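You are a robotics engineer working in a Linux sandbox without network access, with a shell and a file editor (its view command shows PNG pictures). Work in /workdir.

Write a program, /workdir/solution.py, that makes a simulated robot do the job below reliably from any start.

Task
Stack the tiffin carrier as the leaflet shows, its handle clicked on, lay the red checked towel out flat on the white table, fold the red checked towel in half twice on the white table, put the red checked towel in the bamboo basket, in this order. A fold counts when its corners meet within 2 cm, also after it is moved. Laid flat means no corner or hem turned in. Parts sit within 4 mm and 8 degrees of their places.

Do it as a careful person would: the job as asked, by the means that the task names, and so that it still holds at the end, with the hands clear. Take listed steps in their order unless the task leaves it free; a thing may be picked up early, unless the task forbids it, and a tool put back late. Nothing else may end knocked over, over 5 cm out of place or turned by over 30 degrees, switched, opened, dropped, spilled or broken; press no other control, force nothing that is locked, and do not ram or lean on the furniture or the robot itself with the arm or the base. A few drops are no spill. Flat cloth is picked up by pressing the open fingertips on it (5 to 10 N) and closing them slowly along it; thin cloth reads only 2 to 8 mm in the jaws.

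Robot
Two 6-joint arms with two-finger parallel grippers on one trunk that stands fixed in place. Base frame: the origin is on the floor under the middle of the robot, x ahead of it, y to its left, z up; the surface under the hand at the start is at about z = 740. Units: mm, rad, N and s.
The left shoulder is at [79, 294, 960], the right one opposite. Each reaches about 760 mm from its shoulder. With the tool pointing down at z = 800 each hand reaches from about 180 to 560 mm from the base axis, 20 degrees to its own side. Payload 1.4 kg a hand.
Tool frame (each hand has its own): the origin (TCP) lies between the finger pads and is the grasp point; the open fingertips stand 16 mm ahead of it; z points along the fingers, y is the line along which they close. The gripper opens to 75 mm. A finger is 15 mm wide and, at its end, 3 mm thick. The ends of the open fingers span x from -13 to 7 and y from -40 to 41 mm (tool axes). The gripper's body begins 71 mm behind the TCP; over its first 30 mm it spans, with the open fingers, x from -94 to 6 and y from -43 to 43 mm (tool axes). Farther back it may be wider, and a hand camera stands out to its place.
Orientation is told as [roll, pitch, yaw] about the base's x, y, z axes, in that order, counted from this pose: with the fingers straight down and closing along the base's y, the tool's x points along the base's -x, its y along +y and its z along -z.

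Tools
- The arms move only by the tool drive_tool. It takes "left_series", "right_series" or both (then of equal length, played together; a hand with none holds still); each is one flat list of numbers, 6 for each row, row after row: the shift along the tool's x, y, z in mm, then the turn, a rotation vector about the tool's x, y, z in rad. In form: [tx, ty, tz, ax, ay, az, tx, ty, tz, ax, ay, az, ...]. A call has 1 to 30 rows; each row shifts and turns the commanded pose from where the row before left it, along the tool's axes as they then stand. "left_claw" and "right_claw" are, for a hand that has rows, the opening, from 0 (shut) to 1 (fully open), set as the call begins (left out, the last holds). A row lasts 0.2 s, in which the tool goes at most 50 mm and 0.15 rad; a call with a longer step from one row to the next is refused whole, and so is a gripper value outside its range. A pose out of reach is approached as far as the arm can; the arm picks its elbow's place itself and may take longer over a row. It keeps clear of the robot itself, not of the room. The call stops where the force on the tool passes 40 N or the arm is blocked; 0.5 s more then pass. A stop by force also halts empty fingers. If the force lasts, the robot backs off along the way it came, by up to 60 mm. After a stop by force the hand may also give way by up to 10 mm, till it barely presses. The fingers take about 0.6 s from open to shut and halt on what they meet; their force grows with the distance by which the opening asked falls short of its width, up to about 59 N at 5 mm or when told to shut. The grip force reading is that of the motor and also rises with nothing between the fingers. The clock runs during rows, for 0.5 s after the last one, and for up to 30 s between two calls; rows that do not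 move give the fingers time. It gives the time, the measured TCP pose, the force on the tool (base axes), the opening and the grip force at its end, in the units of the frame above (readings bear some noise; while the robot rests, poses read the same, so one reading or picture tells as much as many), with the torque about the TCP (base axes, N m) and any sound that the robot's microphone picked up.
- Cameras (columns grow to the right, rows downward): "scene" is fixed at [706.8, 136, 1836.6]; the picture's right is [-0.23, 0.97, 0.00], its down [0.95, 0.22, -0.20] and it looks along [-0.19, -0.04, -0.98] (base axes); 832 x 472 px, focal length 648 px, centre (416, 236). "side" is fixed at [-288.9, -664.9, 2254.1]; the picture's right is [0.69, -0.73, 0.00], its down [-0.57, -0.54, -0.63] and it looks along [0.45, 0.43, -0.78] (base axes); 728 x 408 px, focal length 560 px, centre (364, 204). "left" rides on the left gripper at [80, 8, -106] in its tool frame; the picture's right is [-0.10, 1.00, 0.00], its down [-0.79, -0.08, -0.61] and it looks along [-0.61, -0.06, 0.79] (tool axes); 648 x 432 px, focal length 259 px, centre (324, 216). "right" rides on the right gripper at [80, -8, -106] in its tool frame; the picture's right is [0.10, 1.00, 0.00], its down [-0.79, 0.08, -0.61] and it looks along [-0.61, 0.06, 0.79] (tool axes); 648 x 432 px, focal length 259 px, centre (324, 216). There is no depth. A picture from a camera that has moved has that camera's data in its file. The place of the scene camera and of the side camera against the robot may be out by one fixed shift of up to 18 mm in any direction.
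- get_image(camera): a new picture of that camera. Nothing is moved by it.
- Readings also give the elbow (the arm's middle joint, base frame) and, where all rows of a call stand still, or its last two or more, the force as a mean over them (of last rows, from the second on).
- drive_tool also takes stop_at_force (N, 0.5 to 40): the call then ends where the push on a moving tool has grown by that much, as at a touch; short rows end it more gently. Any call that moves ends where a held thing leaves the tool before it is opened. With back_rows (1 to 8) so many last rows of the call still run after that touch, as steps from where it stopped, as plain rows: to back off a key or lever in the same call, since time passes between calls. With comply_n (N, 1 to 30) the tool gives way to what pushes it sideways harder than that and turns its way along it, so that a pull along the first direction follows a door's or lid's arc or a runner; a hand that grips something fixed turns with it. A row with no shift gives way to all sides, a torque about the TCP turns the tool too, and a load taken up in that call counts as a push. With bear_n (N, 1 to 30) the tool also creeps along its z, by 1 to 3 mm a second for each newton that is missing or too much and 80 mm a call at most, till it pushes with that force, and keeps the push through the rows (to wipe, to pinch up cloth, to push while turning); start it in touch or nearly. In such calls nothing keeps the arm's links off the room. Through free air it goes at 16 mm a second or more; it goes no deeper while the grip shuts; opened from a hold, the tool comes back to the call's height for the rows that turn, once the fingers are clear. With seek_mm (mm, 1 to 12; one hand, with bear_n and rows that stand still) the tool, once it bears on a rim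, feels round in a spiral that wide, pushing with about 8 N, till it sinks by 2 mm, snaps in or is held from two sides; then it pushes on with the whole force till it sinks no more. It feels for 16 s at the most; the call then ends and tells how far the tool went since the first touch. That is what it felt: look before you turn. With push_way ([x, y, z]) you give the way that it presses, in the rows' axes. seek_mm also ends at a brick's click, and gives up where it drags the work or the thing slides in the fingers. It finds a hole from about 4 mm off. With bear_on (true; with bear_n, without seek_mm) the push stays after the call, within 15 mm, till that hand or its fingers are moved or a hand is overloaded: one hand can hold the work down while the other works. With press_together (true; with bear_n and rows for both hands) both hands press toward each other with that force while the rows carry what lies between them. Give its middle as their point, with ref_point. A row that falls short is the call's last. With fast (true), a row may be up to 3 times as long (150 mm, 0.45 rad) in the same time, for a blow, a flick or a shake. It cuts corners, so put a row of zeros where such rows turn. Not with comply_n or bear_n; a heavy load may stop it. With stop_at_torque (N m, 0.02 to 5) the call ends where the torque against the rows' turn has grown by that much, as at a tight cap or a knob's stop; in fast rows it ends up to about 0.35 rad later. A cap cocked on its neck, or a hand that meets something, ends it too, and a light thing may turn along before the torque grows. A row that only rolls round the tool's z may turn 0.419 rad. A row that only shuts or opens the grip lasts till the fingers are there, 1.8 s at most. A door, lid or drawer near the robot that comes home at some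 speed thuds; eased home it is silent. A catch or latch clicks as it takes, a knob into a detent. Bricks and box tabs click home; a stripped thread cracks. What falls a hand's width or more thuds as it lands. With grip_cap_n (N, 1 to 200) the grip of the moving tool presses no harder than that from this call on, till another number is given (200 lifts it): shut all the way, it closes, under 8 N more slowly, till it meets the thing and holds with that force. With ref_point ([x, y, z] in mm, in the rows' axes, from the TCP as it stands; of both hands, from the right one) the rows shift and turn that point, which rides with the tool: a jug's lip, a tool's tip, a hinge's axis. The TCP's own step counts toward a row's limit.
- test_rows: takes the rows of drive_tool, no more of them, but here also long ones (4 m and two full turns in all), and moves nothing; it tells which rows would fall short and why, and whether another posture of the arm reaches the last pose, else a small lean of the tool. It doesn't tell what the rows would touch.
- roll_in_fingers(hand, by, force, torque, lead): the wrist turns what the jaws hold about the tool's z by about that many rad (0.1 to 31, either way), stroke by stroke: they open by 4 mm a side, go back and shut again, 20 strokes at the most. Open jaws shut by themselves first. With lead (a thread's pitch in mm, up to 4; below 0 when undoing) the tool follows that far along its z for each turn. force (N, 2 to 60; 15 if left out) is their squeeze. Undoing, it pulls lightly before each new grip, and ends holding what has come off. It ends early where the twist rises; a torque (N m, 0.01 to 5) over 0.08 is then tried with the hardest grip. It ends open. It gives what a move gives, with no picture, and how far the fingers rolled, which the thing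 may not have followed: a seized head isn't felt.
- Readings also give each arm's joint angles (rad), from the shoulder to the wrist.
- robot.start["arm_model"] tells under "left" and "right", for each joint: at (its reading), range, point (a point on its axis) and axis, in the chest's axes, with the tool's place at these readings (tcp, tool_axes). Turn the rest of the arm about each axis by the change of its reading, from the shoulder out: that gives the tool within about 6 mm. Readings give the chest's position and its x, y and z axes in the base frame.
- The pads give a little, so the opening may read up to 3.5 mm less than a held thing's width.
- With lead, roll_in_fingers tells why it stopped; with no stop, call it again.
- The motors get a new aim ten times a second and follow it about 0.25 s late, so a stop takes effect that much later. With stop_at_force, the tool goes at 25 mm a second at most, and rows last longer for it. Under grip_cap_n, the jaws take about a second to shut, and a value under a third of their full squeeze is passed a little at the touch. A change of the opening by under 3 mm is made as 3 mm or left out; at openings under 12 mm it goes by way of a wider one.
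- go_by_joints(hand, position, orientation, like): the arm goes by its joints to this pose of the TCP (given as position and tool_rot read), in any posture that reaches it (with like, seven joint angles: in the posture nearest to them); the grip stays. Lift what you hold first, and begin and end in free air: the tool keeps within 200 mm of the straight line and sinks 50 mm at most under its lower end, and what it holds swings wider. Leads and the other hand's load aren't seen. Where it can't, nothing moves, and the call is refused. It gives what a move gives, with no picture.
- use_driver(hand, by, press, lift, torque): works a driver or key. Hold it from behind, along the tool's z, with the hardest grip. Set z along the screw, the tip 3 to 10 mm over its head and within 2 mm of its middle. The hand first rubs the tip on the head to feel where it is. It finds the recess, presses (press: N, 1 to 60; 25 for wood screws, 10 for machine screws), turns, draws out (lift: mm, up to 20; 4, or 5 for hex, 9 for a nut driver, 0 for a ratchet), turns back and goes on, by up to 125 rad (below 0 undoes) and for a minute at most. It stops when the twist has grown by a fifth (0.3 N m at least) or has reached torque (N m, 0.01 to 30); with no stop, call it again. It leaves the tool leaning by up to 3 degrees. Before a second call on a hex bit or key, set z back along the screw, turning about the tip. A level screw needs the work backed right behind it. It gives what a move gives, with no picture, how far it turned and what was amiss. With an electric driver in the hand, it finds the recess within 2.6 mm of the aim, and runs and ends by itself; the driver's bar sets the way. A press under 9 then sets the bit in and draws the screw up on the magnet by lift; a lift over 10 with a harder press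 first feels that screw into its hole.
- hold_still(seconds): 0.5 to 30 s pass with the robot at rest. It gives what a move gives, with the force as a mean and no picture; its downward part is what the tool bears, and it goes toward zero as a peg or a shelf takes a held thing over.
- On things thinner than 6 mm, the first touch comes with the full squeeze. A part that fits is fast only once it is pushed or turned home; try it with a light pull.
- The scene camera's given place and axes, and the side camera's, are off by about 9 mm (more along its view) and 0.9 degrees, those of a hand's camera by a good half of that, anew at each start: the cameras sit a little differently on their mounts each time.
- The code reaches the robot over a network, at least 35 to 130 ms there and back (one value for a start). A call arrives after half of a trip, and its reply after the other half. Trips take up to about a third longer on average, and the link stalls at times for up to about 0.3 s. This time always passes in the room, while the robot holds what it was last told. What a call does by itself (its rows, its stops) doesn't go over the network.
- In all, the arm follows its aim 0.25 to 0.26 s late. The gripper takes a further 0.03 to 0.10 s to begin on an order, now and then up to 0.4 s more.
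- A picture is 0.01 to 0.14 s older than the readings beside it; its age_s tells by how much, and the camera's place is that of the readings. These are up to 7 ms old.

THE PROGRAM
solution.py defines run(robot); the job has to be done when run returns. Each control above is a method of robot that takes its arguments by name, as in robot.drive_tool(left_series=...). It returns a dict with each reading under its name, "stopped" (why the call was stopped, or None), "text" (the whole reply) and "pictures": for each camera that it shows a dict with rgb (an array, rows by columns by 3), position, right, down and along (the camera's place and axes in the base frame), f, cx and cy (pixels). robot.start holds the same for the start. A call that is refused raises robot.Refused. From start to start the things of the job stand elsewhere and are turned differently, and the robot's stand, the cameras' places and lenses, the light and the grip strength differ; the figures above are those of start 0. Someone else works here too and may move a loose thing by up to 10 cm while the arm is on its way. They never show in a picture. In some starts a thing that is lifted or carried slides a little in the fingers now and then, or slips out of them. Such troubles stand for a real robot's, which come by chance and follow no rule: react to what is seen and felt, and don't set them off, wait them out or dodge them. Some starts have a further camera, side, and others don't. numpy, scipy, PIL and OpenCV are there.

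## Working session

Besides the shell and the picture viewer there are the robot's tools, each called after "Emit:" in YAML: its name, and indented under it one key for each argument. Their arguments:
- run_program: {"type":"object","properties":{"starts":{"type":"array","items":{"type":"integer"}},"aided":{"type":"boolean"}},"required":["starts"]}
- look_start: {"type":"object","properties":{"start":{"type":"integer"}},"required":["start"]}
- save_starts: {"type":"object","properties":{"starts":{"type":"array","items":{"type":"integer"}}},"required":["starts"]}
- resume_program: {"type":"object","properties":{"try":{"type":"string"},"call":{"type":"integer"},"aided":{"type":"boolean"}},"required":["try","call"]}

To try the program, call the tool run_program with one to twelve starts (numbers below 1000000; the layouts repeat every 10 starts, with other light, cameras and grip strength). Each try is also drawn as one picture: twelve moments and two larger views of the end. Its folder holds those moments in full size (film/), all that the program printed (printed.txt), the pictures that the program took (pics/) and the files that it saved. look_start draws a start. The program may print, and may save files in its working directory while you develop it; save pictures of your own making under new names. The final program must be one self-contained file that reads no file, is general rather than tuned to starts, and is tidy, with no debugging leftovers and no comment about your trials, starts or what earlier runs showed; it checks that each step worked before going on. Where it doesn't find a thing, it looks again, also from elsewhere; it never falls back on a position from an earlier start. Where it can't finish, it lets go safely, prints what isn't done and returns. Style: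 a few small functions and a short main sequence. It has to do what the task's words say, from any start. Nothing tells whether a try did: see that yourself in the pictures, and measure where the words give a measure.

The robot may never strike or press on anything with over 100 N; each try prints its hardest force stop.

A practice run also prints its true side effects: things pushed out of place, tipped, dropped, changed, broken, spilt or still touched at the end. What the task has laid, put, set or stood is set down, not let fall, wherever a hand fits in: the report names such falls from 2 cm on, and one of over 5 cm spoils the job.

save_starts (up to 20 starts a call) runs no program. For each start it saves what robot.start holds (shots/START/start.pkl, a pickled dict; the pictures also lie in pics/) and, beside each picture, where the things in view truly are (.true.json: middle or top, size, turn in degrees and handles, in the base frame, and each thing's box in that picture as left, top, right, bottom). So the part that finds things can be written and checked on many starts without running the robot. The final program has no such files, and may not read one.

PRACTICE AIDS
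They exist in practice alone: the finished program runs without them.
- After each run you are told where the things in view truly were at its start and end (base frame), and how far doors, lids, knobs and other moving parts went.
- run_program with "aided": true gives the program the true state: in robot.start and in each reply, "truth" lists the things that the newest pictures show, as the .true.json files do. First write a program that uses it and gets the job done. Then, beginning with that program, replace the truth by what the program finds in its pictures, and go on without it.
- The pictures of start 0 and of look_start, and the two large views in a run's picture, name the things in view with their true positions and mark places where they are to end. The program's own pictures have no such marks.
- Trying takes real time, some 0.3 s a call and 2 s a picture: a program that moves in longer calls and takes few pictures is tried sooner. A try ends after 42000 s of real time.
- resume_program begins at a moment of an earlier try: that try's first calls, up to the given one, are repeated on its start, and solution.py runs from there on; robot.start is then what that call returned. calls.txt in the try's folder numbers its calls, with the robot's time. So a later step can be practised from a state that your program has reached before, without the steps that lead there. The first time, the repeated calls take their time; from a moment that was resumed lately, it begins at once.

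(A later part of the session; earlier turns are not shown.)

```bash
cd /workdir; cat src/80_towel.py src/90_main.py
```

```text
# ---------------------------------------------------------------- laying the towel flat

TRUE_CORNER = 0.5       # the least quality of a corner that is trusted


def find_towel(scene):
    """Search the free part of the table with the right hand's camera."""
    park(scene.rig.left)
    for depth, aside in ((170, -60), (170, -300), (330, -150), (20, -150), (300, 120)):
        try:
            return see_towel(scene, scene.rig.right, scene.spot(depth, aside))
        except Trouble:
            continue
    raise Trouble("the towel is not in sight")


def trail(scene, arm):
    """Let the towel hang from one hand and lay it out behind the hand; its lowest corner comes to lie in the open."""
    way = ((0, 420), (150, 420), (-250, 25), (-330, 12)) if arm is scene.rig.right else ((0, 420), (-170, 400), (110, 15))
    stations = [{arm: carrying(arm, scene.spot(140, aside), height, -0.4 * arm.side)} for aside, height in way]
    carry(scene, [lifted(scene, 400 if fingertips(arm)[1] > scene.frame[1, 3] - 150 else 200), *stations[:2]], still=2)
    carry(scene, stations[2:])


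def spread(scene, yaw):
    """Lift the towel with both hands, part them until it holds them back, and lay it on the table."""
    def part(by):
        carry(scene, [{arm: shift(0, arm.side * by / 2, 0) @ arm.pose for arm in scene.rig.arms}], pace=8)
        return by

    carry(scene, [lifted(scene, 100), abreast(scene, max(span(scene), 215), yaw, 150, 350)], still=2)
    asked = span(scene)
    while asked < min(span(scene) + 35, 480):
        asked += part(24)
    taut = max(span(scene) - 10, 210)
    note('span', taut)
    part(taut - asked)
    lay_over_edge(scene, functools.partial(abreast, scene, taut, yaw), min(345, 690 - taut), np.clip(taut + 50, 315, 335), 10)


def can_take(scene, arm, spot, other):
    """Whether a hand can pinch at a spot while the other hand is at another place."""
    reaches = np.linspace(arm.base[:2], spot.place, 30), np.linspace(scene.rig.other(arm).base[:2], other, 30)
    return cdist(*reaches).min() > 215 and pinching(scene, arm, spot) is not None


def hem_spots(outline, index):
    """Places on the two hems that leave a corner, as far from it as they lie straight; the farthest first."""
    for steps in (55, 45, 35, 28):
        for first, last, at in ((index, index + steps + 14, index + steps), (index - steps - 14, index, index - steps)):
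            leg = outline.stretch(first, last)
            normal = left_of(unit(leg[-1] - leg[0]))
            if np.ptp(leg @ normal) < 9 or steps == 28:
                yield Spot(outline.stretch(at, at + 1)[0], normal[None], 0.0)


def unfold(scene, outline):
    """Find two neighbouring corners of the crumpled towel and spread it by them.

    Held by a hem, the towel hangs with a far corner lowest. Held by that hem and that corner, it hangs with a
    neighbour of that corner lowest.
    """
    left, right = scene.rig.arms
    spots = (spot for corner in outline.corners() for spot in hem_spots(outline, outline.index(corner.place)))
    spot = next((spot for spot in spots if pinching(scene, right, spot) is not None), None)
    if spot is None:
        raise Trouble("the towel is out of reach")
    pinch(scene, right, spot)
    trail(scene, right)
    held = fingertips(right)
    spot = max(see_towel(scene, left, scene.spot(140, 20), looks=1).corners(), key=lambda spot: norm(spot.place - held), default=None)
    if spot is None or norm(spot.place - held) < 290 or not can_take(scene, left, spot, held):
        return
    pinch(scene, left, spot)
    spread(scene, 0.9)
    let_lie(scene, [right])
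    held = fingertips(left)
    spots = [spot for spot in see_towel(scene, right, scene.spot(100, -70), looks=1).corners()
             if 235 < norm(spot.place - held) < 370 and can_take(scene, right, spot, held)]
    if spots:
        spot = min(spots, key=lambda spot: spot.place[0] - 60 * spot.quality)
        pinch(scene, right, spot, held - spot.place)
        spread(scene, 1.1)


def hem_ends(scene, outline):
    """The best two ends of a long straight hem that the hands can take, the left one first; None if there are none."""
    pairs = []
    for start, end in itertools.permutations(outline.corners(), 2):
        first, last = outline.index(start.place), outline.index(end.place)
        hem, way = outline.stretch(first, first + (last - first) % len(outline.points) + 1), end.place - start.place
        if max(start.quality, end.quality) > TRUE_CORNER and 245 < norm(way) < 380 and abs((hem - start.place) @ left_of(unit(way))).max() < 28:
            pairs.append((start.quality + end.quality - 0.3 * unit(way)[1], (start, end) if way[1] < 0 else (end, start)))
    return next((pair for _, pair in sorted(pairs, key=lambda item: -item[0])
                 if all(can_take(scene, arm, spot, other.place) for arm, spot, other in zip(scene.rig.arms, pair, pair[::-1]))), None)


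def take_hem(scene, ends):
    pinch(scene, scene.rig.right, ends[1], ends[0].place - ends[1].place)
    pinch(scene, scene.rig.left, ends[0], ends[1].place - ends[0].place)


def smooth_out(scene, box):
    """Take the last creases out of the open towel.

    It is lifted by its near hem, set down far out and drawn in until that hem hangs over the table's edge. Then its
    far corners are stroked flat, and by them it is slid back onto the table.
    """
    left, right = arms = scene.rig.arms
    for arm, spot in zip(arms, box.corners):
        if spot.quality < TRUE_CORNER:
            stroke(scene, arm, box, -1)
    take_hem(scene, box.corners[:2])
    station, hang = functools.partial(abreast, scene, span(scene), 1.4), span(scene) - 22
    carry(scene, [lifted(scene, 80), station(150, hang + 40), station(350, hang + 25)], still=2)
    carry(scene, [station(270, hang - 45), station(90, 110), station(-30, 30)], pace=18)
    let_lie(scene, arms)
    box, starts = find_towel(scene).box(), []
    for arm, spot in ((right, box.corners[3]), (left, box.corners[2])):
        stroke(scene, arm, box, 1)
        spot = look_closer(scene, arm, spot)
        starts.insert(0, spot.place + 16 * spot.normals.sum(0))
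    apart = norm(starts[0] - starts[1]) + 6
    drag(scene, starts, [scene.spot(apart + 28, aside) for aside in (140, 140 - apart)])


def is_square(box, within):
    note('box', box.middle, box.sizes, box.stray, [spot.quality for spot in box.corners])
    return box.sizes.min() > 240 and np.ptp(box.sizes) < within and box.stray < within


def lies_flat(scene):
    """Whether the towel is a clean square with its four corners in the open; a doubtful one is looked at from nearby."""
    scene.towel = box = find_towel(scene).box()
    keep_state(scene)  # DEBUG
    if not is_square(box, 14):
        return False
    for arm, spot in zip(scene.rig.arms * 2, box.corners):
        if spot.quality < TRUE_CORNER:
            park(scene.rig.other(arm))
            if look_closer(scene, arm, spot).quality < TRUE_CORNER:
                return False
    return True


def lay_flat(scene):
    """Work on the towel until it lies flat before the robot."""
    smoothing = False
    for _ in range(7):
        outline = find_towel(scene)
        keep_state(scene)  # DEBUG
        box, ends = outline.box(), hem_ends(scene, outline)
        smoothing = not smoothing and is_square(box, 60) and ends is not None
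        if smoothing:
            smooth_out(scene, box)
            if lies_flat(scene):
                return
            continue
        if ends:
            take_hem(scene, ends)
            spread(scene, 1.3)
        else:
            unfold(scene, outline)
        let_lie(scene, scene.holding)
    raise Trouble("the towel does not lie flat")


# ---------------------------------------------------------------- folding the towel

def check_fold(scene, arm, place, sizes, height):
    """Look whether the folded towel is a clean rectangle of the sizes that it has when its corners meet."""
    box = see_towel(scene, arm, place, height=height).box()
    note('FOLD', box.middle, box.sizes, sizes, box.stray, [spot.quality for spot in box.corners])
    scene.towel = box
    keep_state(scene)  # DEBUG
    if (box.sizes - sizes).max() > 25 or (sizes - box.sizes).max() > 30 or box.stray > 30:
        raise Trouble("the towel's corners do not meet")


def fold_once(scene):
    """Lift the towel by the middles of its side hems, so that it hangs in half, and lay it down."""
    left, right = scene.rig.arms
    flat = scene.towel
    for arm, corners in ((right, flat.corners[1::2]), (left, flat.corners[::2])):
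        near, far = (look_closer(scene, arm, spot).place for spot in corners)
        inward = -arm.side * left_of(unit(far - near))
        pinch(scene, arm, Spot((near + far) / 2, inward[None], 0.0), inward)
    station = functools.partial(abreast, scene, span(scene), 1.3)
    carry(scene, [lifted(scene, 60), station(170, flat.sizes[0] / 2 + 23)])
    lay_over_edge(scene, station, flat.sizes[0] / 2 + 23, flat.sizes[0] / 2 + 13, 8)
    let_lie(scene, scene.rig.arms)
    park(left)
    check_fold(scene, right, scene.spot(115, 0), flat.sizes / [2, 1], 4)


def raise_ridge(scene, arm, strip):
    """Raise a ridge across the middle of the strip, and hold it at its own middle.

    Only next to the crease does the lower layer come up too; from there the fingers work their way along the ridge.
    """
    def at(ahead, height):
        return touching(strip.middle + ahead * strip.axes[0], height, bearing(strip.axes[0]), 0.25)

    places = np.linspace(strip.sizes[0] / 2 - 20, 3, 4)
    gather(scene, arm, at(places[0], 5), 72, 9.5)
    for here, there in zip(places, places[1:]):
        arm.move(at(here, 30), pace=10)
        arm.grip(16, 1)
        arm.run(arm.through([arm.pose, at(here, 14), at(there, 10)], 10))
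        arm.settle(at(there, 10), 3)
        arm.grip(0, 1)
        note('walk', arm.opening, arm.look().n)
    if arm.opening < 2.8:
        raise Trouble("the fingers have not caught both layers of the towel")


def fold_again(scene):
    """Lift the strip by a ridge across its middle, so that it hangs in half, and lay it down."""
    left, right = scene.rig.arms
    strip = scene.towel
    hang = strip.sizes[1] / 2 + 13
    raise_ridge(scene, right, strip)
    carry(scene, [lifted(scene, 90), lifted(scene, hang)], still=1)
    lay_over_edge(scene, lambda depth, height: {right: carrying(right, scene.spot(depth, 30), height, np.pi / 2)}, hang, hang - 5, 12)
    let_lie(scene, [right])
    park(right)
    check_fold(scene, left, scene.spot(110, 30), strip.sizes / [1, 2], 8)


# ---------------------------------------------------------------- the basket

BASKET_SIZE, BASKET_HEIGHT = 225.0, 35.0


def basket_in(view):
    """The basket's pose, or None: a square of tan with the bare table around it."""
    points = grid(np.arange(100, 860, 2.0), np.arange(150, 900, 2.0), TABLE + BASKET_HEIGHT)
    red, green, blue = np.moveaxis(np.log(view.sample(view.rgb, points) + 0.05), -1, 0)
    towel = cv2.dilate((view.sample(redness(view), points) > 0.25).astype(np.uint8), disk(25))
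    tan = np.where((green - blue > 0.16) & (red > green), 1, -1) * view.sees(points) * (towel == 0)
    x, y = 2.0 * np.mgrid[-90:91, -90:91]
    found = []
    for yaw in np.arange(-np.pi / 4, np.pi / 4, 0.02):
        beyond = np.maximum(abs(x * np.cos(yaw) + y * np.sin(yaw)), abs(y * np.cos(yaw) - x * np.sin(yaw))) - BASKET_SIZE / 2
        border = -np.sign(beyond) * (abs(beyond) < 12)
        _, score, _, (column, row) = cv2.minMaxLoc(cv2.filter2D(tan.astype(np.float32), -1, border / abs(border).sum()))
        found.append((score, standing(points[row, column], yaw)))
    score, pose = max(found, key=lambda item: item[0])
    note('basket', score, pose)
    return pose if score > 0.3 else None


def find_basket(scene):
    for place in ((450, 550), (330, 650), (600, 450)):
        basket = basket_in(look_at(scene, scene.rig.left, np.array(place), 420))
        if basket is not None:
            return basket
    raise Trouble("the basket is not in sight")


def take_by_crease(scene, arm):
    packet = scene.towel
    ahead = packet.axes[0]
    pose = pinching(scene, arm, Spot(packet.middle + (packet.sizes[0] / 2 + 23) * ahead, -ahead[None], 0.0))
    if pose is None:
        raise Trouble("the folded towel is out of reach")
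    gather(scene, arm, raised(pose, 4), PINCH, firm_side=-np.sign(pose[:2, 1] @ ahead))
    if arm.opening < 2:
        raise Trouble("the fingers have not caught the folded towel")


def put_in_basket(scene):
    """Carry the folded towel by its crease, high over the carrier, and draw it in over the basket's near wall."""
    arm, packet, basket = scene.rig.left, scene.towel, find_basket(scene)

    def station(ahead, height):
        return {arm: carrying(arm, apply(basket, [ahead, 0, 0])[:2], height, bearing(basket[:2, 0]) + np.pi / 2)}

    take_by_crease(scene, arm)
    carry(scene, [lifted(scene, 90), lifted(scene, 200)], still=1)
    turning = [{arm: carrying(arm, scene.spot(50, 110), height, yaw)} for height, yaw in ((210, -1.6), (210, -0.6), (210, 0.7), (400, 0.8))]
    carry(scene, turning + [station(-90, 400), station(-90, 280)], still=2)
    seen = basket_in(arm.look())
    if seen is None:
        raise Trouble("the basket is not where it was")
    basket = seen
    carry(scene, [station(-150, 260)], still=2)
    carry(scene, [station(*place) for place in ((-150, 150), (-80, 130), (-20, 80), (35, 40), (72, 17))], pace=15)
    let_lie(scene, [arm])
    check_fold(scene, arm, basket[:2, 3], packet.sizes, 12)
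    if norm(scene.towel.middle - basket[:2, 3]) > 40:
        raise Trouble("the towel does not lie in the basket")


# ---------------------------------------------------------------- the job

def let_go(scene, arm):
    """Put back what the hand holds, open it and lift it clear."""
    part = arm.held
    try:
        if part and arm.opening > 0.8 and (arm.pose @ inv(arm.hold))[2, 3] > part.pose[2, 3] + 5:
            if in_frame(scene, arm.pose @ inv(arm.hold)):
                rise(arm, ROD_HEIGHT + 10 + arm.hold[2, 3] - part.body[:, 2].min())
            travel(arm, raised(part.pose, 60) @ arm.hold, scene.obstacles(part))
            set_down(arm, part.pose)
    except Trouble:
        lowest = apply(arm.pose @ inv(arm.hold), part.body)[:, 2].min()
        arm.move(raised(arm.pose, TABLE - lowest), pace=10, stop_at_force=16)
    if arm.held or arm.opening < 10:
        release(arm, np.zeros(3))
    rise(arm, 240)


def put_towel_down(scene):
    """Open the hands that hold the towel; if it hangs from them, the last one lays it on the table first."""
    holding = [arm for arm in scene.rig.arms if arm in scene.holding and arm.opening > 0.4]
    last = holding[-1:] if any(arm.pose[2, 3] > TABLE + 60 for arm in holding) else []
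    for arm in set(scene.holding) - set(last):
        let_lie(scene, [arm])
        park(arm)
    for arm in last:
        try:
            trail(scene, arm)
        except Trouble:
            travel(arm, carrying(arm, scene.spot(250, 0), 40), scene.around(arm))
        let_lie(scene, [arm])


def persist(scene, steps, reset, tries):
    """Do some steps in their order; after a mishap, let go and begin them again."""
    for remaining in reversed(range(tries)):
        try:
            for step in steps:
                note('STEP', step.__name__)
                step(scene)
                scene.done.add(step)
            return
        except (Trouble, scene.rig.robot.Refused) as trouble:
            note('TROUBLE', trouble, [f.name for f in _tb.extract_tb(trouble.__traceback__)][1:])
            scene.done -= set(steps)
            put_towel_down(scene)
            for arm in scene.rig.arms:
                let_go(scene, arm)
            if not remaining:
                raise
            reset(scene)


JOB = {stack_carrier: "stacking the tiffin carrier", lay_flat: "laying the towel flat", fold_once: "the first fold",
       fold_again: "the second fold", put_in_basket: "putting the towel in the basket"}


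def run(robot):
    scene = Scene(Rig(robot))
    try:
        survey(scene)
        persist(scene, [stack_carrier], survey, tries=6)
        keep_state(scene)  # DEBUG
        persist(scene, [lay_flat, fold_once, fold_again, put_in_basket], lambda scene: None, tries=1)
        for arm in scene.rig.arms:
            park(arm)
    except (Trouble, robot.Refused) as trouble:
        print(f"Stopped: {trouble}. Not done:", ", ".join(name for step, name in JOB.items() if step not in scene.done))
```

```bash
cd /workdir; cat src/10_geometry.py src/20_model.py src/40_arm.py
```

```text
"""Stack the tiffin carrier, then spread the towel, fold it twice and put it in the basket.

Lengths are in mm, angles in rad. A pose is a 4 x 4 matrix in the base frame.
"""
import collections
import functools
import itertools

import cv2
import numpy as np
from scipy.ndimage import gaussian_filter1d, map_coordinates, maximum_filter1d
from scipy.optimize import least_squares, minimize
from scipy.spatial.distance import cdist
from scipy.spatial.transform import Rotation

TABLE = 740.0
UP = np.array([0.0, 0.0, 1.0])
DOWN = np.diag([-1.0, 1.0, -1.0, 1.0])      # the tool pointing down and closing along y
inv, norm = np.linalg.inv, np.linalg.norm


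class Trouble(Exception):
    """A step did not work."""


# ---------------------------------------------------------------- geometry

def shift(*offset):
    pose = np.eye(4)
    pose[:3, 3] = np.hstack(offset)
    return pose


def turn(axis, angle):
    i, j = {"x": (1, 2), "y": (2, 0), "z": (0, 1)}[axis]
    pose = np.eye(4)
    pose[i, i] = pose[j, j] = np.cos(angle)
    pose[j, i], pose[i, j] = np.sin(angle), -np.sin(angle)
    return pose


def step_pose(step):
    """The pose that a shift and a rotation vector lead to."""
    pose = shift(step[:3])
    pose[:3, :3] = cv2.Rodrigues(np.array(step[3:], float))[0]
    return pose


def step_between(start, end):
    change = inv(start) @ end
    return np.r_[change[:3, 3], Rotation.from_matrix(change[:3, :3]).as_rotvec()]


def apply(pose, points):
    return np.asarray(points, float) @ pose[:3, :3].T + pose[:3, 3]


def standing(xy, yaw=0.0, z=TABLE):
    return shift(xy[:2], z) @ turn("z", yaw)


def raised(pose, height):
    return shift(0, 0, height) @ pose


def bearing(vector):
    return np.arctan2(vector[1], vector[0])


def wrapped(angle, period=2 * np.pi):
    return (angle + period / 2) % period - period / 2


def unit(vectors):
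    return vectors / (norm(vectors, axis=-1, keepdims=True) + 1e-9)


def circle(count):
    angles = np.arange(count) * 2 * np.pi / count
    return np.c_[np.cos(angles), np.sin(angles), np.zeros(count)]


def grid(xs, ys, z):
    return np.stack(np.meshgrid(xs, ys, [z], indexing="ij"), -1)[:, :, 0]


def disk(size):
    return cv2.getStructuringElement(cv2.MORPH_ELLIPSE, (size, size))


# ---------------------------------------------------------------- the arms' build

UPPER_ARM, FOREARM, FOREARM_BEND = 264.0, 252.24, 0.2402
JOINT_LOW = np.array([-2.58, -1.53, 0.40, -1.535, -1.535, -2.059])
JOINT_HIGH = np.array([2.58, 2.059, 3.054, 1.535, 1.535, 2.059])
TIP = np.array([5.0, 0.0, 16.0])            # the fingertips, in the tool frame

# What separates the true pose from the reading: six joint offsets, the sag of joints 2 to 5 (rad per
# N m), and the misplacements of camera and shoulder. Typical values, and how far they may be off.
FAULTS = np.r_[np.zeros(6), 0.0007, 0.0007, 0.008, 0.005, np.zeros(6), 0, 0, 0, 0, -0.019, 0]
FAULT_SPREAD = np.r_[0.008, 0.008, 0.008, 0.04, 0.04, 0.04, 0.0002, 0.0002, 0.002, 0.002,
                     4, 3.5, 8, 0.008, 0.008, 0.008, 10, 4, 7, 0.005, 0.005, 0.003]
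PLAY = np.array([0.0014, 0.0002, 0, 0, 0.0004, 0.0005])
STIFFNESS = np.array([80, 80, 80, 10, 10, 10])      # N m per rad


class Linkage:
    """The kinematics of one arm, with its faults as far as they are known."""

    def __init__(self, name):
        self.name = name
        self.side = 1 if name == "left" else -1
        self.base = np.array([60.0, 300.0 * self.side, 960.0])
        self.mount = shift(79.7, 7.4 * self.side, -106.2) @ turn("z", np.pi / 2 + 0.098 * self.side) @ turn("x", -0.6585)
        self.faults = FAULTS.copy()
        self.held, self.hold = None, np.eye(4)      # the part in the hand, and the tool's pose in its axes

    def links(self, q):
        """The frames after each joint, and last the tool's."""
        first = shift(self.base) @ turn("z", q[0])
        second = first @ shift(20, 0, 0) @ turn("y", q[1])
        third = second @ shift(0, 0, UPPER_ARM) @ turn("y", q[2] - FOREARM_BEND)
        fourth = third @ shift(0, 0, FOREARM) @ turn("y", q[3] + FOREARM_BEND - np.pi)
        fifth = fourth @ shift(0, 0, -74) @ turn("x", q[4])
        sixth = fifth @ turn("z", q[5])
        return np.array([first, second, third, fourth, fifth, sixth, sixth @ DOWN @ shift(44, 0, 166.3)])

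    def joints(self, pose):
        """The joint angles for a tool pose; an elbow angle below its range means out of reach."""
        wrist = apply(pose, [-44, 0, -166.3]) - self.base
        swing = bearing(wrist)
        m = turn("z", -swing) @ pose @ DOWN
        pitch, roll, spin = np.arctan2(m[0, 2], m[2, 2]), -np.arcsin(np.clip(m[1, 2], -1, 1)), np.arctan2(m[1, 0], m[1, 1])
        out, up = norm(wrist[:2]) + 74 * np.sin(pitch) - 20, wrist[2] + 74 * np.cos(pitch)
        bend = np.arccos(np.clip((out ** 2 + up ** 2 - UPPER_ARM ** 2 - FOREARM ** 2) / (2 * UPPER_ARM * FOREARM), -1, 1))
        shoulder = np.arctan2(out, up) - np.arctan2(FOREARM * np.sin(bend), UPPER_ARM + FOREARM * np.cos(bend))
        elbow = bend + FOREARM_BEND
        return np.array([swing, shoulder, elbow, np.pi + pitch - shoulder - elbow, roll, spin])

    def weight_torques(self, q):
        frames = self.links(q)
        at = frames[:, :3, 3]
        centres = np.array([*(at[1:4] + at[2:5]) / 2, at[4] - 60 * frames[4, :3, 2], (frames[6] @ inv(self.hold))[:3, 3]])
        weights = np.outer([12.8, 10.8, 7.8, 7.8, self.held.weight if self.held else 0], -UP)
        axes = [frames[0, :3, 1]] * 3 + [frames[3, :3, 0]]
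        return np.array([np.cross(centres[j:] - at[j + 1], weights[j:]).sum(0) @ axes[j] for j in range(4)]) / 1000

    def winding(self, q, force):
        """The step of the command by which the fingertips push straight down with this force, and do not slide."""
        frames = self.links(q)
        levers = np.cross(frames[range(6), :3, [2, 1, 1, 1, 0, 2]], apply(frames[6], TIP) - frames[:6, :3, 3])[:, 2] / 1000
        return step_between(frames[6], self.links(q - force * levers / STIFFNESS)[6])

    @staticmethod
    def joint_errors(torques, faults):
        loaded_play = np.array([0, 0, 0.002, 0.003]) * np.tanh(torques / 0.05)
        return faults[:6] + np.r_[0, faults[6:10] * torques + loaded_play, 0]

    def shoulder_error(self, faults):
        return shift(self.base) @ step_pose(faults[16:]) @ shift(-self.base)

    def true_pose(self, q, torques, faults):
        return self.shoulder_error(faults) @ self.links(q + self.joint_errors(torques, faults))[-1]

    def motor_angles(self, pose):
        """What the motors must read for the tool to be truly at this pose."""
        q = self.joints(inv(self.shoulder_error(self.faults)) @ pose)
        return q - self.joint_errors(self.weight_torques(q), self.faults)

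    def leeway(self, pose):
        """How far the joints stay from their ends at this pose; below 0 it is out of reach."""
        q = self.joints(inv(self.shoulder_error(self.faults)) @ pose) - self.faults[:6]
        return min((q - JOINT_LOW).min(), (JOINT_HIGH - q).min())

    def comfortable(self, pose):
        return self.leeway(pose) > 0.1 and self.joints(pose)[2] > 0.72

    def leaning(self, point, lean=0.0, spin=0.0, roll=0.0):
        """The tool at a point, its fingers leaning away from the shoulder."""
        away = bearing(np.asarray(point) - self.base)
        return shift(point) @ turn("z", away) @ turn("y", -lean) @ turn("x", roll) @ turn("z", spin) @ DOWN

    def easy(self, point, spin=0.0, roll=0.0, least=0.0):
        """The most upright pose at a point that the arm reaches in comfort."""
        for lean in np.arange(least, 1.5, 0.05):
            pose = self.leaning(point, lean, spin, roll)
            if self.comfortable(pose):
                return pose
        raise Trouble(f"a place is out of the {self.name} hand's reach")

    def eased(self, pose):
        """A pose, tipped away from the shoulder by the little that may be needed to reach it."""
        pivot = shift(pose[:3, 3]) @ turn("z", bearing(pose[:3, 3] - self.base))
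        tipped = (pivot @ turn("y", -lean) @ inv(pivot) @ pose for lean in np.arange(0, 0.25, 0.04))
        return next((option for option in tipped if self.leeway(option) > 0.08), pose)


# ---------------------------------------------------------------- moving

class Arm(Linkage):
    """One arm of the robot. All poses given to it and told by it are true ones."""

    def __init__(self, rig, name):
        super().__init__(name)
        self.rig = rig
        self.play = np.zeros(6)
        self.angles = self.joints(self.read_pose())
        self.mount[:3, 3] = apply(inv(self.read_pose()), rig.readings["pictures"][name]["position"])
        self.boxes = np.array([[[-40, -34, -62], [10, 34, -28]],                                    # roots of the fingers
                               [[-94, -48, -130], [10, 48, -62]],                                   # gripper body
                               [[-110, -65, -280], [20, 65, -130]],                                 # wrist
                               [[0, -14, -150], [80, 14, -105]],                                    # camera stalk
                               [[66, 8 * self.side - 17, -132], [104, 8 * self.side + 17, -92]]])   # camera

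    def reading(self, what):
        return self.rig.readings[f"{self.name}_{what}"]

    def read_pose(self):
        roll, pitch, yaw = self.reading("tool_rot")
        return shift(self.reading("position")) @ turn("z", yaw) @ turn("y", pitch) @ turn("x", roll) @ DOWN

    def follow(self):
        angles = self.joints(self.read_pose())
        self.play = np.clip(self.play - (angles - self.angles), -PLAY, PLAY)
        self.angles = angles

    @property
    def pose(self):
        return self.true_pose(self.angles + self.play, self.weight_torques(self.angles + self.faults[:6]), self.faults)

    @property
    def opening(self):
        return self.reading("opening")

    def line(self, start, end, pace=40.0, count=0):
        """Poses along the straight way; a wide turn goes round the side that the wrist allows."""
        yaw = (self.joints(end) - self.joints(start))[[0, 5]].sum()
        yaw += wrapped(bearing((end @ inv(start))[:2, :2].ravel() @ [[1, 0], [0, -1], [0, 1], [1, 0]]) - yaw)
        rest = step_between(start, turn("z", -yaw) @ end)[3:]
        way = end[:3, 3] - start[:3, 3]
        count = max(count, 1 + int(norm(way) / pace), 1 + int((abs(yaw) + norm(rest)) / 0.135))
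        poses = []
        for part in np.arange(1, count + 1) / count:
            pose = turn("z", yaw * part) @ start @ step_pose(np.r_[0, 0, 0, rest * part])
            pose[:3, 3] = start[:3, 3] + way * part
            poses.append(pose)
        return poses

    def sweep(self, start, end, pace=45.0):
        """Poses along the way on which all joints turn evenly."""
        error = self.shoulder_error(self.faults)
        first, last = (self.joints(inv(error) @ pose) for pose in (start, end))
        poses = [error @ self.links(q)[-1] for q in np.linspace(first, last, 9)]
        steps = np.array([step_between(a, b) for a, b in zip(poses, poses[1:])])
        count = 1 + int(8 * max(norm(steps[:, :3], axis=1).max() / pace, norm(steps[:, 3:], axis=1).max() / 0.135))
        return [error @ self.links(q)[-1] for q in np.linspace(first, last, count + 1)[1:]]

    def through(self, poses, pace=40.0):
        return [pose for start, end in zip(poses, poses[1:]) for pose in self.line(start, end, pace)]

    def rows(self, path):
        poses = [self.read_pose()] + [self.links(self.motor_angles(pose) - self.play)[-1] for pose in path]
        return [step_between(start, end) for start, end in zip(poses, poses[1:])]

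    def clearance(self, pose, obstacles):
        """The gap between forearm and hand, fingertips aside, and the obstacles or the table."""
        middles, halves = self.boxes.mean(1), np.diff(self.boxes, axis=1)[:, 0] / 2
        gaps = np.maximum(abs(apply(inv(pose), obstacles)[:, None] - middles) - halves, 0)
        lowest = apply(pose, middles)[:, 2] - halves @ abs(pose[2, :3])
        forearm = np.linspace(*self.links(self.joints(pose))[2:4, :3, 3], 7)
        return min(norm(gaps, axis=-1).min(), cdist(forearm, obstacles).min() - 35, lowest.min() - TABLE + 12)

    def run(self, path, claw=None, still=0, **options):
        return self.rig.drive({self: path}, claw, still, **options)

    def move(self, pose, pace=40.0, within=None, **options):
        """Go straight to a pose; with `within`, correct the soft joints' error down to that many mm."""
        self.run(self.line(self.pose, pose, pace), **options)
        if within:
            self.settle(pose, within)

    def settle(self, pose, within):
        for attempt in range(8):
            error = step_between(self.pose, pose)
            if norm(error[:3]) < within and norm(error[3:]) * 100 < within:
                return
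            if attempt > 4 and norm(error[:3]) > 8:
                raise Trouble(f"the {self.name} hand is blocked")
            self.run(self.line(self.pose, self.pose @ step_pose(error * (0.9 if attempt < 2 else 0.6))))

    def grip(self, opening, still=3, **options):
        return self.run([], opening, still, **options)

    def press(self, force, still=12):
        """Push straight down with this force."""
        self.run([], still=still, bear_n=force, push_way=(-self.pose[2, :3]).tolist())

    def look(self):
        picture = self.rig.robot.get_image(camera=self.name)["pictures"][self.name]
        return View(self, picture, self.opening, self.play)


class Rig:
    """The robot with its two arms."""

    def __init__(self, robot):
        self.robot, self.readings, self.heard = robot, robot.start, ""
        self.left, self.right = self.arms = Arm(self, "left"), Arm(self, "right")

    def other(self, arm):
        return self.arms[arm is self.left]

    def drive(self, paths, claw=None, still=0, **options):
        """Follow paths of equal length, one for each arm named; True at a touch. `claw` is an opening in mm."""
        if any(arm.leeway(pose) < -0.03 for arm, path in paths.items() for pose in path):
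            raise Trouble("a move is out of reach")
        return self.play({arm: arm.rows(path) for arm, path in paths.items()}, claw, still, **options)

    def play(self, steps, claw=None, still=0, **options):
        rows = {arm: steps[arm] + [np.zeros(6)] * still for arm in steps}
        for first in range(0, max(map(len, rows.values())), 30):
            for arm in rows:
                options[f"{arm.name}_series"] = np.ravel(rows[arm][first:first + 30]).tolist()
                if claw is not None:
                    options[f"{arm.name}_claw"] = claw / 75
            self.readings = self.robot.drive_tool(**options)
            self.heard += str(self.readings.get("heard", ""))
            for arm in self.arms:
                arm.follow()
            if self.readings["stopped"] and "stop_at_force" in options:
                return True
            if self.readings["stopped"]:
                raise Trouble(self.readings["stopped"])
        return False


def is_free(arm, path, obstacles, gap=8.0):
    return all(arm.leeway(pose) > 0.02 and arm.clearance(pose, obstacles) > gap for pose in path)


def route(arm, start, end, obstacles, load=()):
    """A way on which the hand, its fingertips and the points of its load pass above the obstacles."""
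    points = np.vstack([TIP + [0, -25, 0], TIP, TIP + [0, 25, 0], *load])

    def passes(pose):
        offsets = apply(pose, points)[:, None] - obstacles
        return not ((norm(offsets[..., :2], axis=-1) < 22) & (offsets[..., 2] < 6)).any()

    def lifted(pose, height, inward):
        if height <= pose[2, 3] and not inward:
            return pose
        return arm.eased(shift(unit((arm.base - pose[:3, 3])[:2]) * inward, max(0, height - pose[2, 3])) @ pose)

    gap = min(10, arm.clearance(start, obstacles) - 1, arm.clearance(end, obstacles) - 1)
    detours = sorted(itertools.product((0, 110, 170, 215, 250, 275), (0, 40, 90, 150), (0, 40, 90, 150)), key=sum)
    for connect, (height, first, second) in itertools.product((arm.line, arm.sweep), detours):
        up, down = lifted(start, TABLE + height, first), lifted(end, TABLE + height, second)
        if is_free(arm, (up, down), obstacles, gap):
            fine, path = (arm.line(start, up, pace) * (up is not start) + connect(up, down, pace)
                          + arm.line(down, end, pace) * (down is not end) for pace in (15, 30 if len(load) else 45))
            if is_free(arm, fine, obstacles, gap) and all(map(passes, fine[1:-2])):
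                return path
    return None


def travel(arm, pose, obstacles, claw=None, within=None):
    path = route(arm, arm.pose, pose, obstacles, apply(inv(arm.hold), arm.held.body) if arm.held else ())
    if path is None:
        raise Trouble(f"the {arm.name} hand finds no free way")
    arm.run(path, claw)
    if within:
        arm.settle(pose, within)


def rise(arm, height):
    """Go straight up to a height over the table, or as far as the arm reaches."""
    poses = (arm.eased(raised(arm.pose, lift)) for lift in np.arange(20, TABLE + height + 20 - arm.pose[2, 3], 20))
    arm.run(arm.through([arm.pose, *itertools.takewhile(lambda pose: arm.leeway(pose) > 0.03, poses)]))
```

```bash
cd /workdir; cat src/60_tiffin.py | head -150; cat dev/debug.py dev/resume.py dev/build.sh dev/ed.py dev/tl.sh dev/mv.sh
```

```text
# ---------------------------------------------------------------- what stands where

class Scene:
    """What is known of the things on the table."""

    def __init__(self, rig):
        self.rig = rig
        self.sightings, self.fingertips = [], []
        self.loose = [Tier(name, FRAME_FLOOR + level * TIER_PITCH) for level, name in enumerate(TIERS)]
        self.loose += [Lid("lid", FRAME_FLOOR + 3 * TIER_PITCH), Handle("handle", ROD_HEIGHT + 8.5)]
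        self.mounted, self.frame, self.edge = [], None, None
        self.towel, self.holding = None, []         # the towel's box as last seen, and the arms that hold it
        self.done = set()

    @property
    def stacked(self):
        return min(len(self.mounted), len(TIERS))

    def obstacles(self, without=None):
        points = [apply(part.pose, part.body) for part in self.loose + self.mounted if part is not without and part.pose is not None]
        points.append(apply(self.frame, [(x, 0, z) for x in (-ROD_OFFSET, ROD_OFFSET) for z in np.linspace(0, ROD_HEIGHT, 13)]))
        return np.vstack(points)

    def around(self, arm):
        """The obstacles for an arm, with the other hand among them."""
        other = self.rig.other(arm)
        hand = [point for box in other.boxes for point in itertools.product(*np.linspace(*box, 3).T)]
        return np.vstack([self.obstacles(), apply(other.pose, hand + [TIP])])

    def spot(self, depth, aside):
        """A place in the free part of the table, from the near edge and from the middle of that part."""
        return apply(self.edge, [depth, np.clip(self.frame[1, 3] - 335, -140, -30) + aside, 0])[:2]

    def depth(self, place):
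        return apply(inv(self.edge), np.r_[place, TABLE])[0]

    def rims(self, view):
        """The rims of the loose tiers in a view, as the calibration takes them."""
        view.tiers = find_tiers(view)
        return [((part.name, self.round), TABLE + RIM_HEIGHT, view.tiers[part.name]) for part in self.loose if part.name in view.tiers]

    @property
    def round(self):
        return len(self.fingertips)

    def free_places(self, part):
        places = apply(self.edge, grid(np.arange(100, 221, 30), np.arange(-60, 141, 40), 0).reshape(-1, 3))[:, :2]
        room = norm(places[:, None] - self.obstacles(part)[:, :2], axis=-1).min(1)
        order = (norm(places - [420, 80], axis=1) - 2 * np.minimum(room, 170)).argsort()
        return places[order][room[order] > 80][:3]


# Postures to look from: x, y, lean, spin and roll.
LOOKOUTS = {"right": ((400, -190, 0, 0, 0), (400, -110, 0, 1.0, -0.3), (430, -90, 0, -1.2, 0.3),
                      (300, -130, 0, 0.5, 0.3), (480, -120, 0.35, 0.2, 0)),
            "left": ((360, 300, 0, 0, 0), (420, 330, 0, -1.2, 0.3), (400, 120, 0, -0.6, 0), (500, 130, 0.4, 0, 0),
                     (410, 160, 0, 1.7, -0.35), (300, 130, 0, 0.4, -0.3), (420, 140, 0, 0.4, 0.2))}


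def look_around(arm):
    views = []
    for x, y, lean, spin, roll in LOOKOUTS[arm.name]:
        arm.run(arm.sweep(arm.pose, arm.easy((x, y, TABLE + 225 + 35 * arm.side), spin, roll, lean)), claw=75)
        views.append(arm.look())
    return views


def survey(scene):
    """Look over the table from several postures, calibrate both arms by it and find the carrier's parts."""
    left, right = scene.rig.arms
    park(left)
    rise(right, 180)
    from_right = look_around(right)
    park(right)
    from_left = look_around(left)
    scene.fingertips += [(views[-1], fingertip_pixels(views)) for views in (from_right, from_left)]
    views = from_right + from_left
    for _ in range(2):
        sightings = [(view, scene.rims(view)) for view in views]
        calibrate(scene.rig.arms, scene.sightings + sightings, scene.fingertips[:2])
    scene.sightings += sightings
    for part in scene.loose:
        part.pose = part.find(views)
    frame, score = find_frame(from_left, scene.stacked, scene.loose)
    if not scene.mounted or frame_near(from_left, scene.stacked, scene.frame, 0.02, 0)[1] < 0.8 * score or not in_frame(scene, frame):
        scene.frame = frame
    scene.edge = find_table_edge(views)
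    for part in scene.mounted:
        part.pose = raised(scene.frame, part.seat)
    if scene.mounted and scene.loose and scene.loose[0].pose is not None:
        scene.loose.insert(0, scene.mounted.pop())      # the top part is to be checked again
    note('survey', scene.frame, *[part.pose for part in scene.loose])


def park(arm):
    rise(arm, 240)
    arm.run(arm.sweep(arm.pose, arm.easy((280, 400 * arm.side, TABLE + 260))))


# ---------------------------------------------------------------- taking and setting down parts

Plan = collections.namedtuple("Plan", "arm start grip goal")


def plan_move(scene, arm, part, grips, goals, approach):
    """The best way to take a part and bring it to one of the goals, or None.

    `approach` gives the tool's poses from its arrival near a goal to the goal itself.
    """
    def comfort(poses):
        leeway = min(map(arm.leeway, poses))
        gap = min(arm.clearance(pose, obstacles) for pose in poses) if leeway > 0.04 else 0
        return min(leeway, 0.25) + min(gap, 18) / 60 + min(arm.leeway(poses[-1]), 0.6) / 10 if gap > 7 else -np.inf

    obstacles, options = scene.obstacles(part), []
    for grip in grips:
        starts = [(comfort(from_above(start, grip.pose)), start) for start in part.stances()]
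        ends = [(comfort(approach(goal, grip.pose)), goal) for goal in goals]
        starts, ends = (sorted(found, key=lambda item: -item[0])[:2] for found in (starts, ends))
        options += [(min(a, b) + max(a, b) / 10 - grip.cost, start, grip, goal)
                    for (a, start), (b, goal) in itertools.product(starts, ends) if min(a, b) > 0]
    for _, start, grip, goal in sorted(options, key=lambda option: -option[0])[:8]:
        if in_frame(scene, start) or route(arm, from_above(start, grip.pose)[0], approach(goal, grip.pose)[0],
                                           obstacles, apply(inv(grip.pose), part.body)):
            return Plan(arm, start, grip, goal)
    return None


def from_above(pose, hold):
    return [raised(pose, 60) @ hold, pose @ hold]


def in_frame(scene, pose):
    return norm((pose - scene.frame)[:2, 3]) < 25


def check_hold(arm):
    """Look how the part sits in the hand. Gives the view, with the part blanked out."""
    part, view = arm.held, arm.look()
    pose = part.in_hand(view, view.tool @ inv(arm.hold)) if arm.opening > 0.8 else None
    if pose is None:
        raise Trouble(f"the {part.name} is not in the hand as it should be")
    arm.hold = inv(pose) @ view.tool
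    note('held', arm.hold)
    view.blank(apply(pose, part.body))
    return view


def take(scene, part, plan):
    arm, start, grip, _ = plan


# ==== development only ====
import pickle as _pk, time as _time, traceback as _tb, os as _os, re as _re
np.set_printoptions(precision=1, suppress=True, linewidth=200)
def _fmt(x):
    if isinstance(x, np.ndarray) and x.shape == (4, 4):
        R = x[:3, :3] if x[2, 2] > 0 else x[:3, :3] @ DOWN[:3, :3]
        return '<%.1f %.1f %.1f | y%.1f p%.1f r%.1f>' % (*x[:3, 3], *Rotation.from_matrix(R).as_euler('ZYX', degrees=True))
    if isinstance(x, (float, np.floating)): return '%.2f' % x
    if isinstance(x, np.ndarray): return str(np.round(x, 1).tolist()).replace(' ', '')
    if isinstance(x, (list, tuple)): return '(' + ' '.join(map(_fmt, x)) + ')'
    return str(x)
def note(*a):
    with open('log.txt', 'a') as f: print(*map(_fmt, a), file=f)
class _Spy:
    def __init__(s, robot):
        s.r = robot; s.start = robot.start; s.Refused = robot.Refused; s.n = 0; s.seen = {}; s.truth = {}; s.tell(robot.start)
    def tell(s, r):
        for t in r.get('truth', []):
            s.truth[t['name']] = t
            if not _re.search('tier|tiffin|towel|basket', t['name']): continue
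            d = (t.get('centre'), t.get('yaw'), t.get('tilt')) if 'own_corners' not in t else (np.array(t['own_corners']).astype(int).tolist(), t['lies_open'], t['top_z'])
            if d[0] and s.seen.get(t['name']) != d: s.seen[t['name']] = d; note('      TRUE', t['name'], str(d).replace('.0', '').replace(' ', ''))
    def get_image(s, **k):
        r = s.r.get_image(**k); s.n += 1; s.last = r; s.tell(r); return r
    def drive_tool(s, **k):
        r = s.r.drive_tool(**k); s.n += 1
        for h in ('left', 'right'):
            if h + '_series' in k:
                _rig.readings = r; a = getattr(_rig, h); a.follow()
                note('   .', s.n, h[0], 't%.0f' % r['clock'], 'n%d' % (len(k[h + '_series']) // 6), a.pose @ shift(TIP), 'F', np.array(r[h + '_contact_force']), 'op', r[h + '_opening'], *[f'{a}={b}' for a, b in k.items() if 'series' not in a and 'claw' not in a])
        extra = {a: b for a, b in r.items() if b and not _re.match(r'(left|right)_|chest|clock|text|pictures|truth|stops so far|.*joints allow', a)}
        if extra: note('   !!', s.n, str(extra)[:330])
        s.tell(r); return r
    def __getattr__(s, a):
        s.n += 1; return getattr(s.r, a)
_init = Rig.__init__
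def _init2(self, robot):
    global _rig
    _rig = self; _init(self, robot)
Rig.__init__ = _init2
_look = Arm.look
def _look2(self):
    v = _look(self); r = self.rig.robot; v.n = r.n; _os.makedirs('v', exist_ok=True)
    P = dict(r.last['pictures'][self.name]); P['rgb'] = cv2.imencode('.png', P['rgb'])[1]
    _pk.dump((self.name, P, self.opening, self.play, self.faults, dict(r.truth, mount=self.mount)), open('v/%03d.pkl' % r.n, 'wb')); note('   look', r.n, self.name); return v
Arm.look = _look2
_cal = calibrate
def calibrate(arms, *a):
    t = _time.time(); _cal(arms, *a)
    for arm in arms: note('   cal', arm.name, np.degrees(arm.faults[:6]), arm.faults[10:13], arm.faults[16:19], '%.1fs' % (_time.time() - t), ''.join(str(len(d)) for v, d in a[0] if v.arm is arm))
_run = run
def run(robot):
    t = _time.time()
    try: _run(_Spy(robot))
    except Exception: note(_tb.format_exc()); print(_tb.format_exc()[-200:])
    note('real', _time.time() - t)
def keep_state(scene):
    r = scene.rig.robot; note('STATE', r.n)
    _pk.dump(dict(faults=[a.faults for a in scene.rig.arms], mounts=[a.mount for a in scene.rig.arms], frame=scene.frame, edge=scene.edge, n=r.n, truth=r.truth, pos=scene.rig.readings['left_position'], rpos=scene.rig.readings['right_position'], box=None if scene.towel is None else (*scene.towel[:4], [tuple(s) for s in scene.towel.corners])), open('state%d.pkl' % r.n, 'wb'))
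def resumed(robot):
    import glob, pickle
    import os; S = [pickle.load(open(f, 'rb')) for f in glob.glob('/workdir/runs/*_%s/state*.pkl' % os.getcwd().split('_')[-1])]
    S = min(S, key=lambda s: norm(np.subtract(s['pos'], robot.start['left_position'])) + norm(np.subtract(s.get('rpos', robot.start['right_position']), robot.start['right_position'])) + 0.01 * ('rpos' not in s))
    robot.start['pictures'] = {h: dict(position=[0, 0, 0]) for h in ('left', 'right')}
    scene = Scene(Rig(robot))
    for arm, f, m in zip(scene.rig.arms, S['faults'], S['mounts']): arm.faults, arm.mount = f, m
    scene.frame, scene.edge = S['frame'], S['edge']
    scene.mounted, scene.loose = scene.loose, []
    for part in scene.mounted: part.pose = raised(scene.frame, part.seat)
    robot.truth = {**S['truth'], **robot.truth}; robot.n = globals().get('CALL', S['n'])
    if S.get('box'): scene.towel = Box(*S['box'][:4], [Spot(*s) for s in S['box'][4]])
    scene.gauge = scene.frame[:2, 3] - S['truth']['tiffin frame']['centre'][:2] if S['truth'] else 0
    note('resumed', S['n'], scene.frame, scene.edge, scene.gauge)
    return scene
def snap(scene, cams=('scene',)):
    r = scene.rig.robot
    for c in cams:
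        p = r.get_image(camera=c)['pictures'][c]['rgb']; cv2.imwrite('s%03d_%s.png' % (r.n, c), np.asarray(p)[..., ::-1]); note('snap', r.n)
def true_corners(scene):
    return np.array(scene.rig.robot.truth['red checked towel']['own_corners'])[:, :2] + scene.gauge
def tip(pose): return apply(pose, TIP)
#!/bin/bash
# build.sh [extra dev files placed before debug.py]
cd /workdir; cat src/*.py "$@" dev/debug.py > solution.py; python3 -m py_compile solution.py; rm -rf __pycache__
import glob
def _p(p): return '/workdir/'+p if '/' in p else glob.glob('/workdir/src/'+p+'*')[0]
def sub(p,*pairs):
    p=_p(p); s=open(p).read()
    for a,b in zip(pairs[::2],pairs[1::2]):
        assert s.count(a)==1,(p,a,s.count(a)); s=s.replace(a,b)
    open(p,'w').write(s)
def cut(p,a,b,new):
    p=_p(p); s=open(p).read(); i=s.index(a); j=s.index(b,i+1) if b else len(s); open(p,'w').write(s[:i]+new+s[j:])
#!/bin/bash
# tl.sh run start [from-regex]: short towel log (last truth before each towel line)
sed -n "/${3:-resumed\|STATE}/,\$p" /workdir/runs/$(printf %03d $1)_*start$2/log.txt | awk '/TRUE red/{t=$0; next} /^ +(\.|look|TRUE|cal)/{next} /^ +(File|~|\^)/{next} /^towel|^FOLD|^END/{sub(/ *TRUE red checked towel/,"  T",t); print t} {print}' | sed 's/\.[0-9]\([],]\)/\1/g; s/ r-\?0.0//' | cut -c1-${W:-170} | head -c ${CAP:-4000}
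#!/bin/bash
# mv.sh run start first last: compact move log between two call numbers
awk -v a=$3 -v b=$4 '/^ +(\.|look) /{n=$2} n>=a&&n<=b' /workdir/runs/$(printf %03d $1)_*start$2/log.txt | grep -v "^   look" | sed 's/  */ /g; s/TRUE red checked towel/T/; s/ | / /; s/ t[0-9]* n/ n/' | { [ -n "$F" ] && cat || sed 's/ F \[[^ ]*//'; } | sed -E '/^ \./s/(-?[0-9]+)\.[0-9]([ >,]|\])/\1\2/g' | cut -c1-${W:-130} | head -c ${CAP:-3500}
```

```bash
cd /workdir; for s in 40 42 57; do echo == $s; grep -n "STEP\|STATE\|FOLD\|TROUBLE" runs/039_*start$s/log.txt | cut -c1-150 | tail -22; done; ls runs | tail -30; cat dev/x17.py; cat dev/x20.py
```

```text
== 40
44:STEP stack_carrier
426:STATE 250
427:STEP lay_flat
436:STATE 257
557:STATE 320
630:STATE 361
729:STATE 432
731:STEP fold_once
796:FOLD [438.2,-42.9] [172.7,334.5] [168.3,333.9] 7.50 (0.79 0.83 0.73 0.81)
797:STATE 474
798:STEP fold_again
857:FOLD [452.1,1.5] [172.5,166.9] [172.7,167.2] 5.05 (0.81 0.82 0.04 0.02)
858:STATE 510
859:STEP put_in_basket
876:TROUBLE stopped in row 1 (left hand): the held thing left the tool; the commanded pose is now the measured one (put_in_basket take_by_crease gathe
== 42
43:STEP stack_carrier
409:STATE 245
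410:STEP lay_flat
417:STATE 250
458:STATE 273
601:STATE 343
741:STATE 414
836:STATE 482
848:STATE 491
913:STATE 530
1009:STATE 597
1011:STEP fold_once
1077:FOLD [431.8,-92.7] [167.8,333.4] [167.3,333.2] 4.84 (0.83 0.80 0.80 0.76)
1078:STATE 640
1079:STEP fold_again
1145:FOLD [452.2,-47.4] [159.4,168.7] [167.8,166.7] 14.72 (0.37 0.43 0.13 0.72)
1146:STATE 678
1147:STEP put_in_basket
1166:TROUBLE stopped in row 1 (left hand): the held thing left the tool; the commanded pose is now the measured one (put_in_basket take_by_crease gath
== 57
42:STEP stack_carrier
427:STATE 253
428:STEP lay_flat
435:STATE 258
486:STATE 287
613:STATE 350
719:STATE 424
733:STATE 435
801:STATE 474
899:STATE 542
901:STEP fold_once
972:FOLD [439.2,-86.7] [169.5,332.0] [168.7,334.4] 5.72 (0.84 0.82 0.73 0.83)
973:STATE 586
974:STEP fold_again
1040:FOLD [442.1,-42.9] [157.5,158.2] [169.5,166.0] 12.95 (0.56 0.00 0.06 0.51)
1041:STATE 623
1042:STEP put_in_basket
1096:FOLD [426.1,525.9] [210.2,129.8] [157.5,158.2] 22.17 (0.04 0.00 0.00 0.16)
1097:STATE 653
1098:TROUBLE the towel's corners do not meet (put_in_basket check_fold)
030_start29
031_start29
032_start29
033_start29
034_start29
035_start29
036_start20
037_start30
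037_start31
037_start32
037_start33
037_start34
037_start35
037_start36
037_start37
037_start38
037_start39
038_start33
039_start40
039_start41
039_start42
039_start43
039_start44
039_start45
039_start46
039_start47
039_start48
039_start49
039_start54
039_start57
def run(robot):
    scene = resumed(robot); left, right = arms = scene.rig.arms; arm = right
    p = np.array([437., -80]); k = 497
    def at(x, h): return standing((x, p[1]), 0.0, TABLE + h) @ turn('y', -0.25) @ DOWN @ shift(-TIP)
    travel(arm, at(k, 50), scene.around(arm), claw=72)
    arm.move(at(k, 14), pace=20, within=4); arm.move(at(k, 5), pace=5, within=2)
    step = arm.winding(arm.angles, 1.7); arm.rig.play({arm: [step] * 4}); arm.grip(0, 1); arm.rig.play({arm: [-step] * 4}); arm.look(); keep_state(scene)
    x = k
    for nx in np.linspace(k, p[0] + 3, 4)[1:]:
        arm.move(at(x, 30), pace=10); arm.grip(16, 1)
        arm.run(arm.through([arm.pose, at(x, 14), at(nx, 10)], 10)); arm.settle(at(nx, 10), 3); arm.grip(0, 1); arm.look(); x = nx
    keep_state(scene)
    carry(scene, [lifted([arm], 90), lifted([arm], 180)], still=1); arm.look()
    carry(scene, [{arm: carrying(arm, scene.spot(-45, -80), h, np.pi / 2)} for h in (180, 80)]); arm.look()
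    carry(scene, [{arm: carrying(arm, scene.spot(d, -80), h, np.pi / 2)} for d, h in ((30, 50), (120, 22), (175, 12))], pace=15); arm.look()
    let_lie(scene.rig, [arm]); arm.look()
    o = see_towel(scene, right, scene.spot(100, -80), looks=1); keep_state(scene)
def run(robot):
    scene = resumed(robot)
    persist(scene, [lay_flat, fold_once, fold_again, put_in_basket][globals().get('FIRST', 0):], lambda scene: None, tries=1)
```

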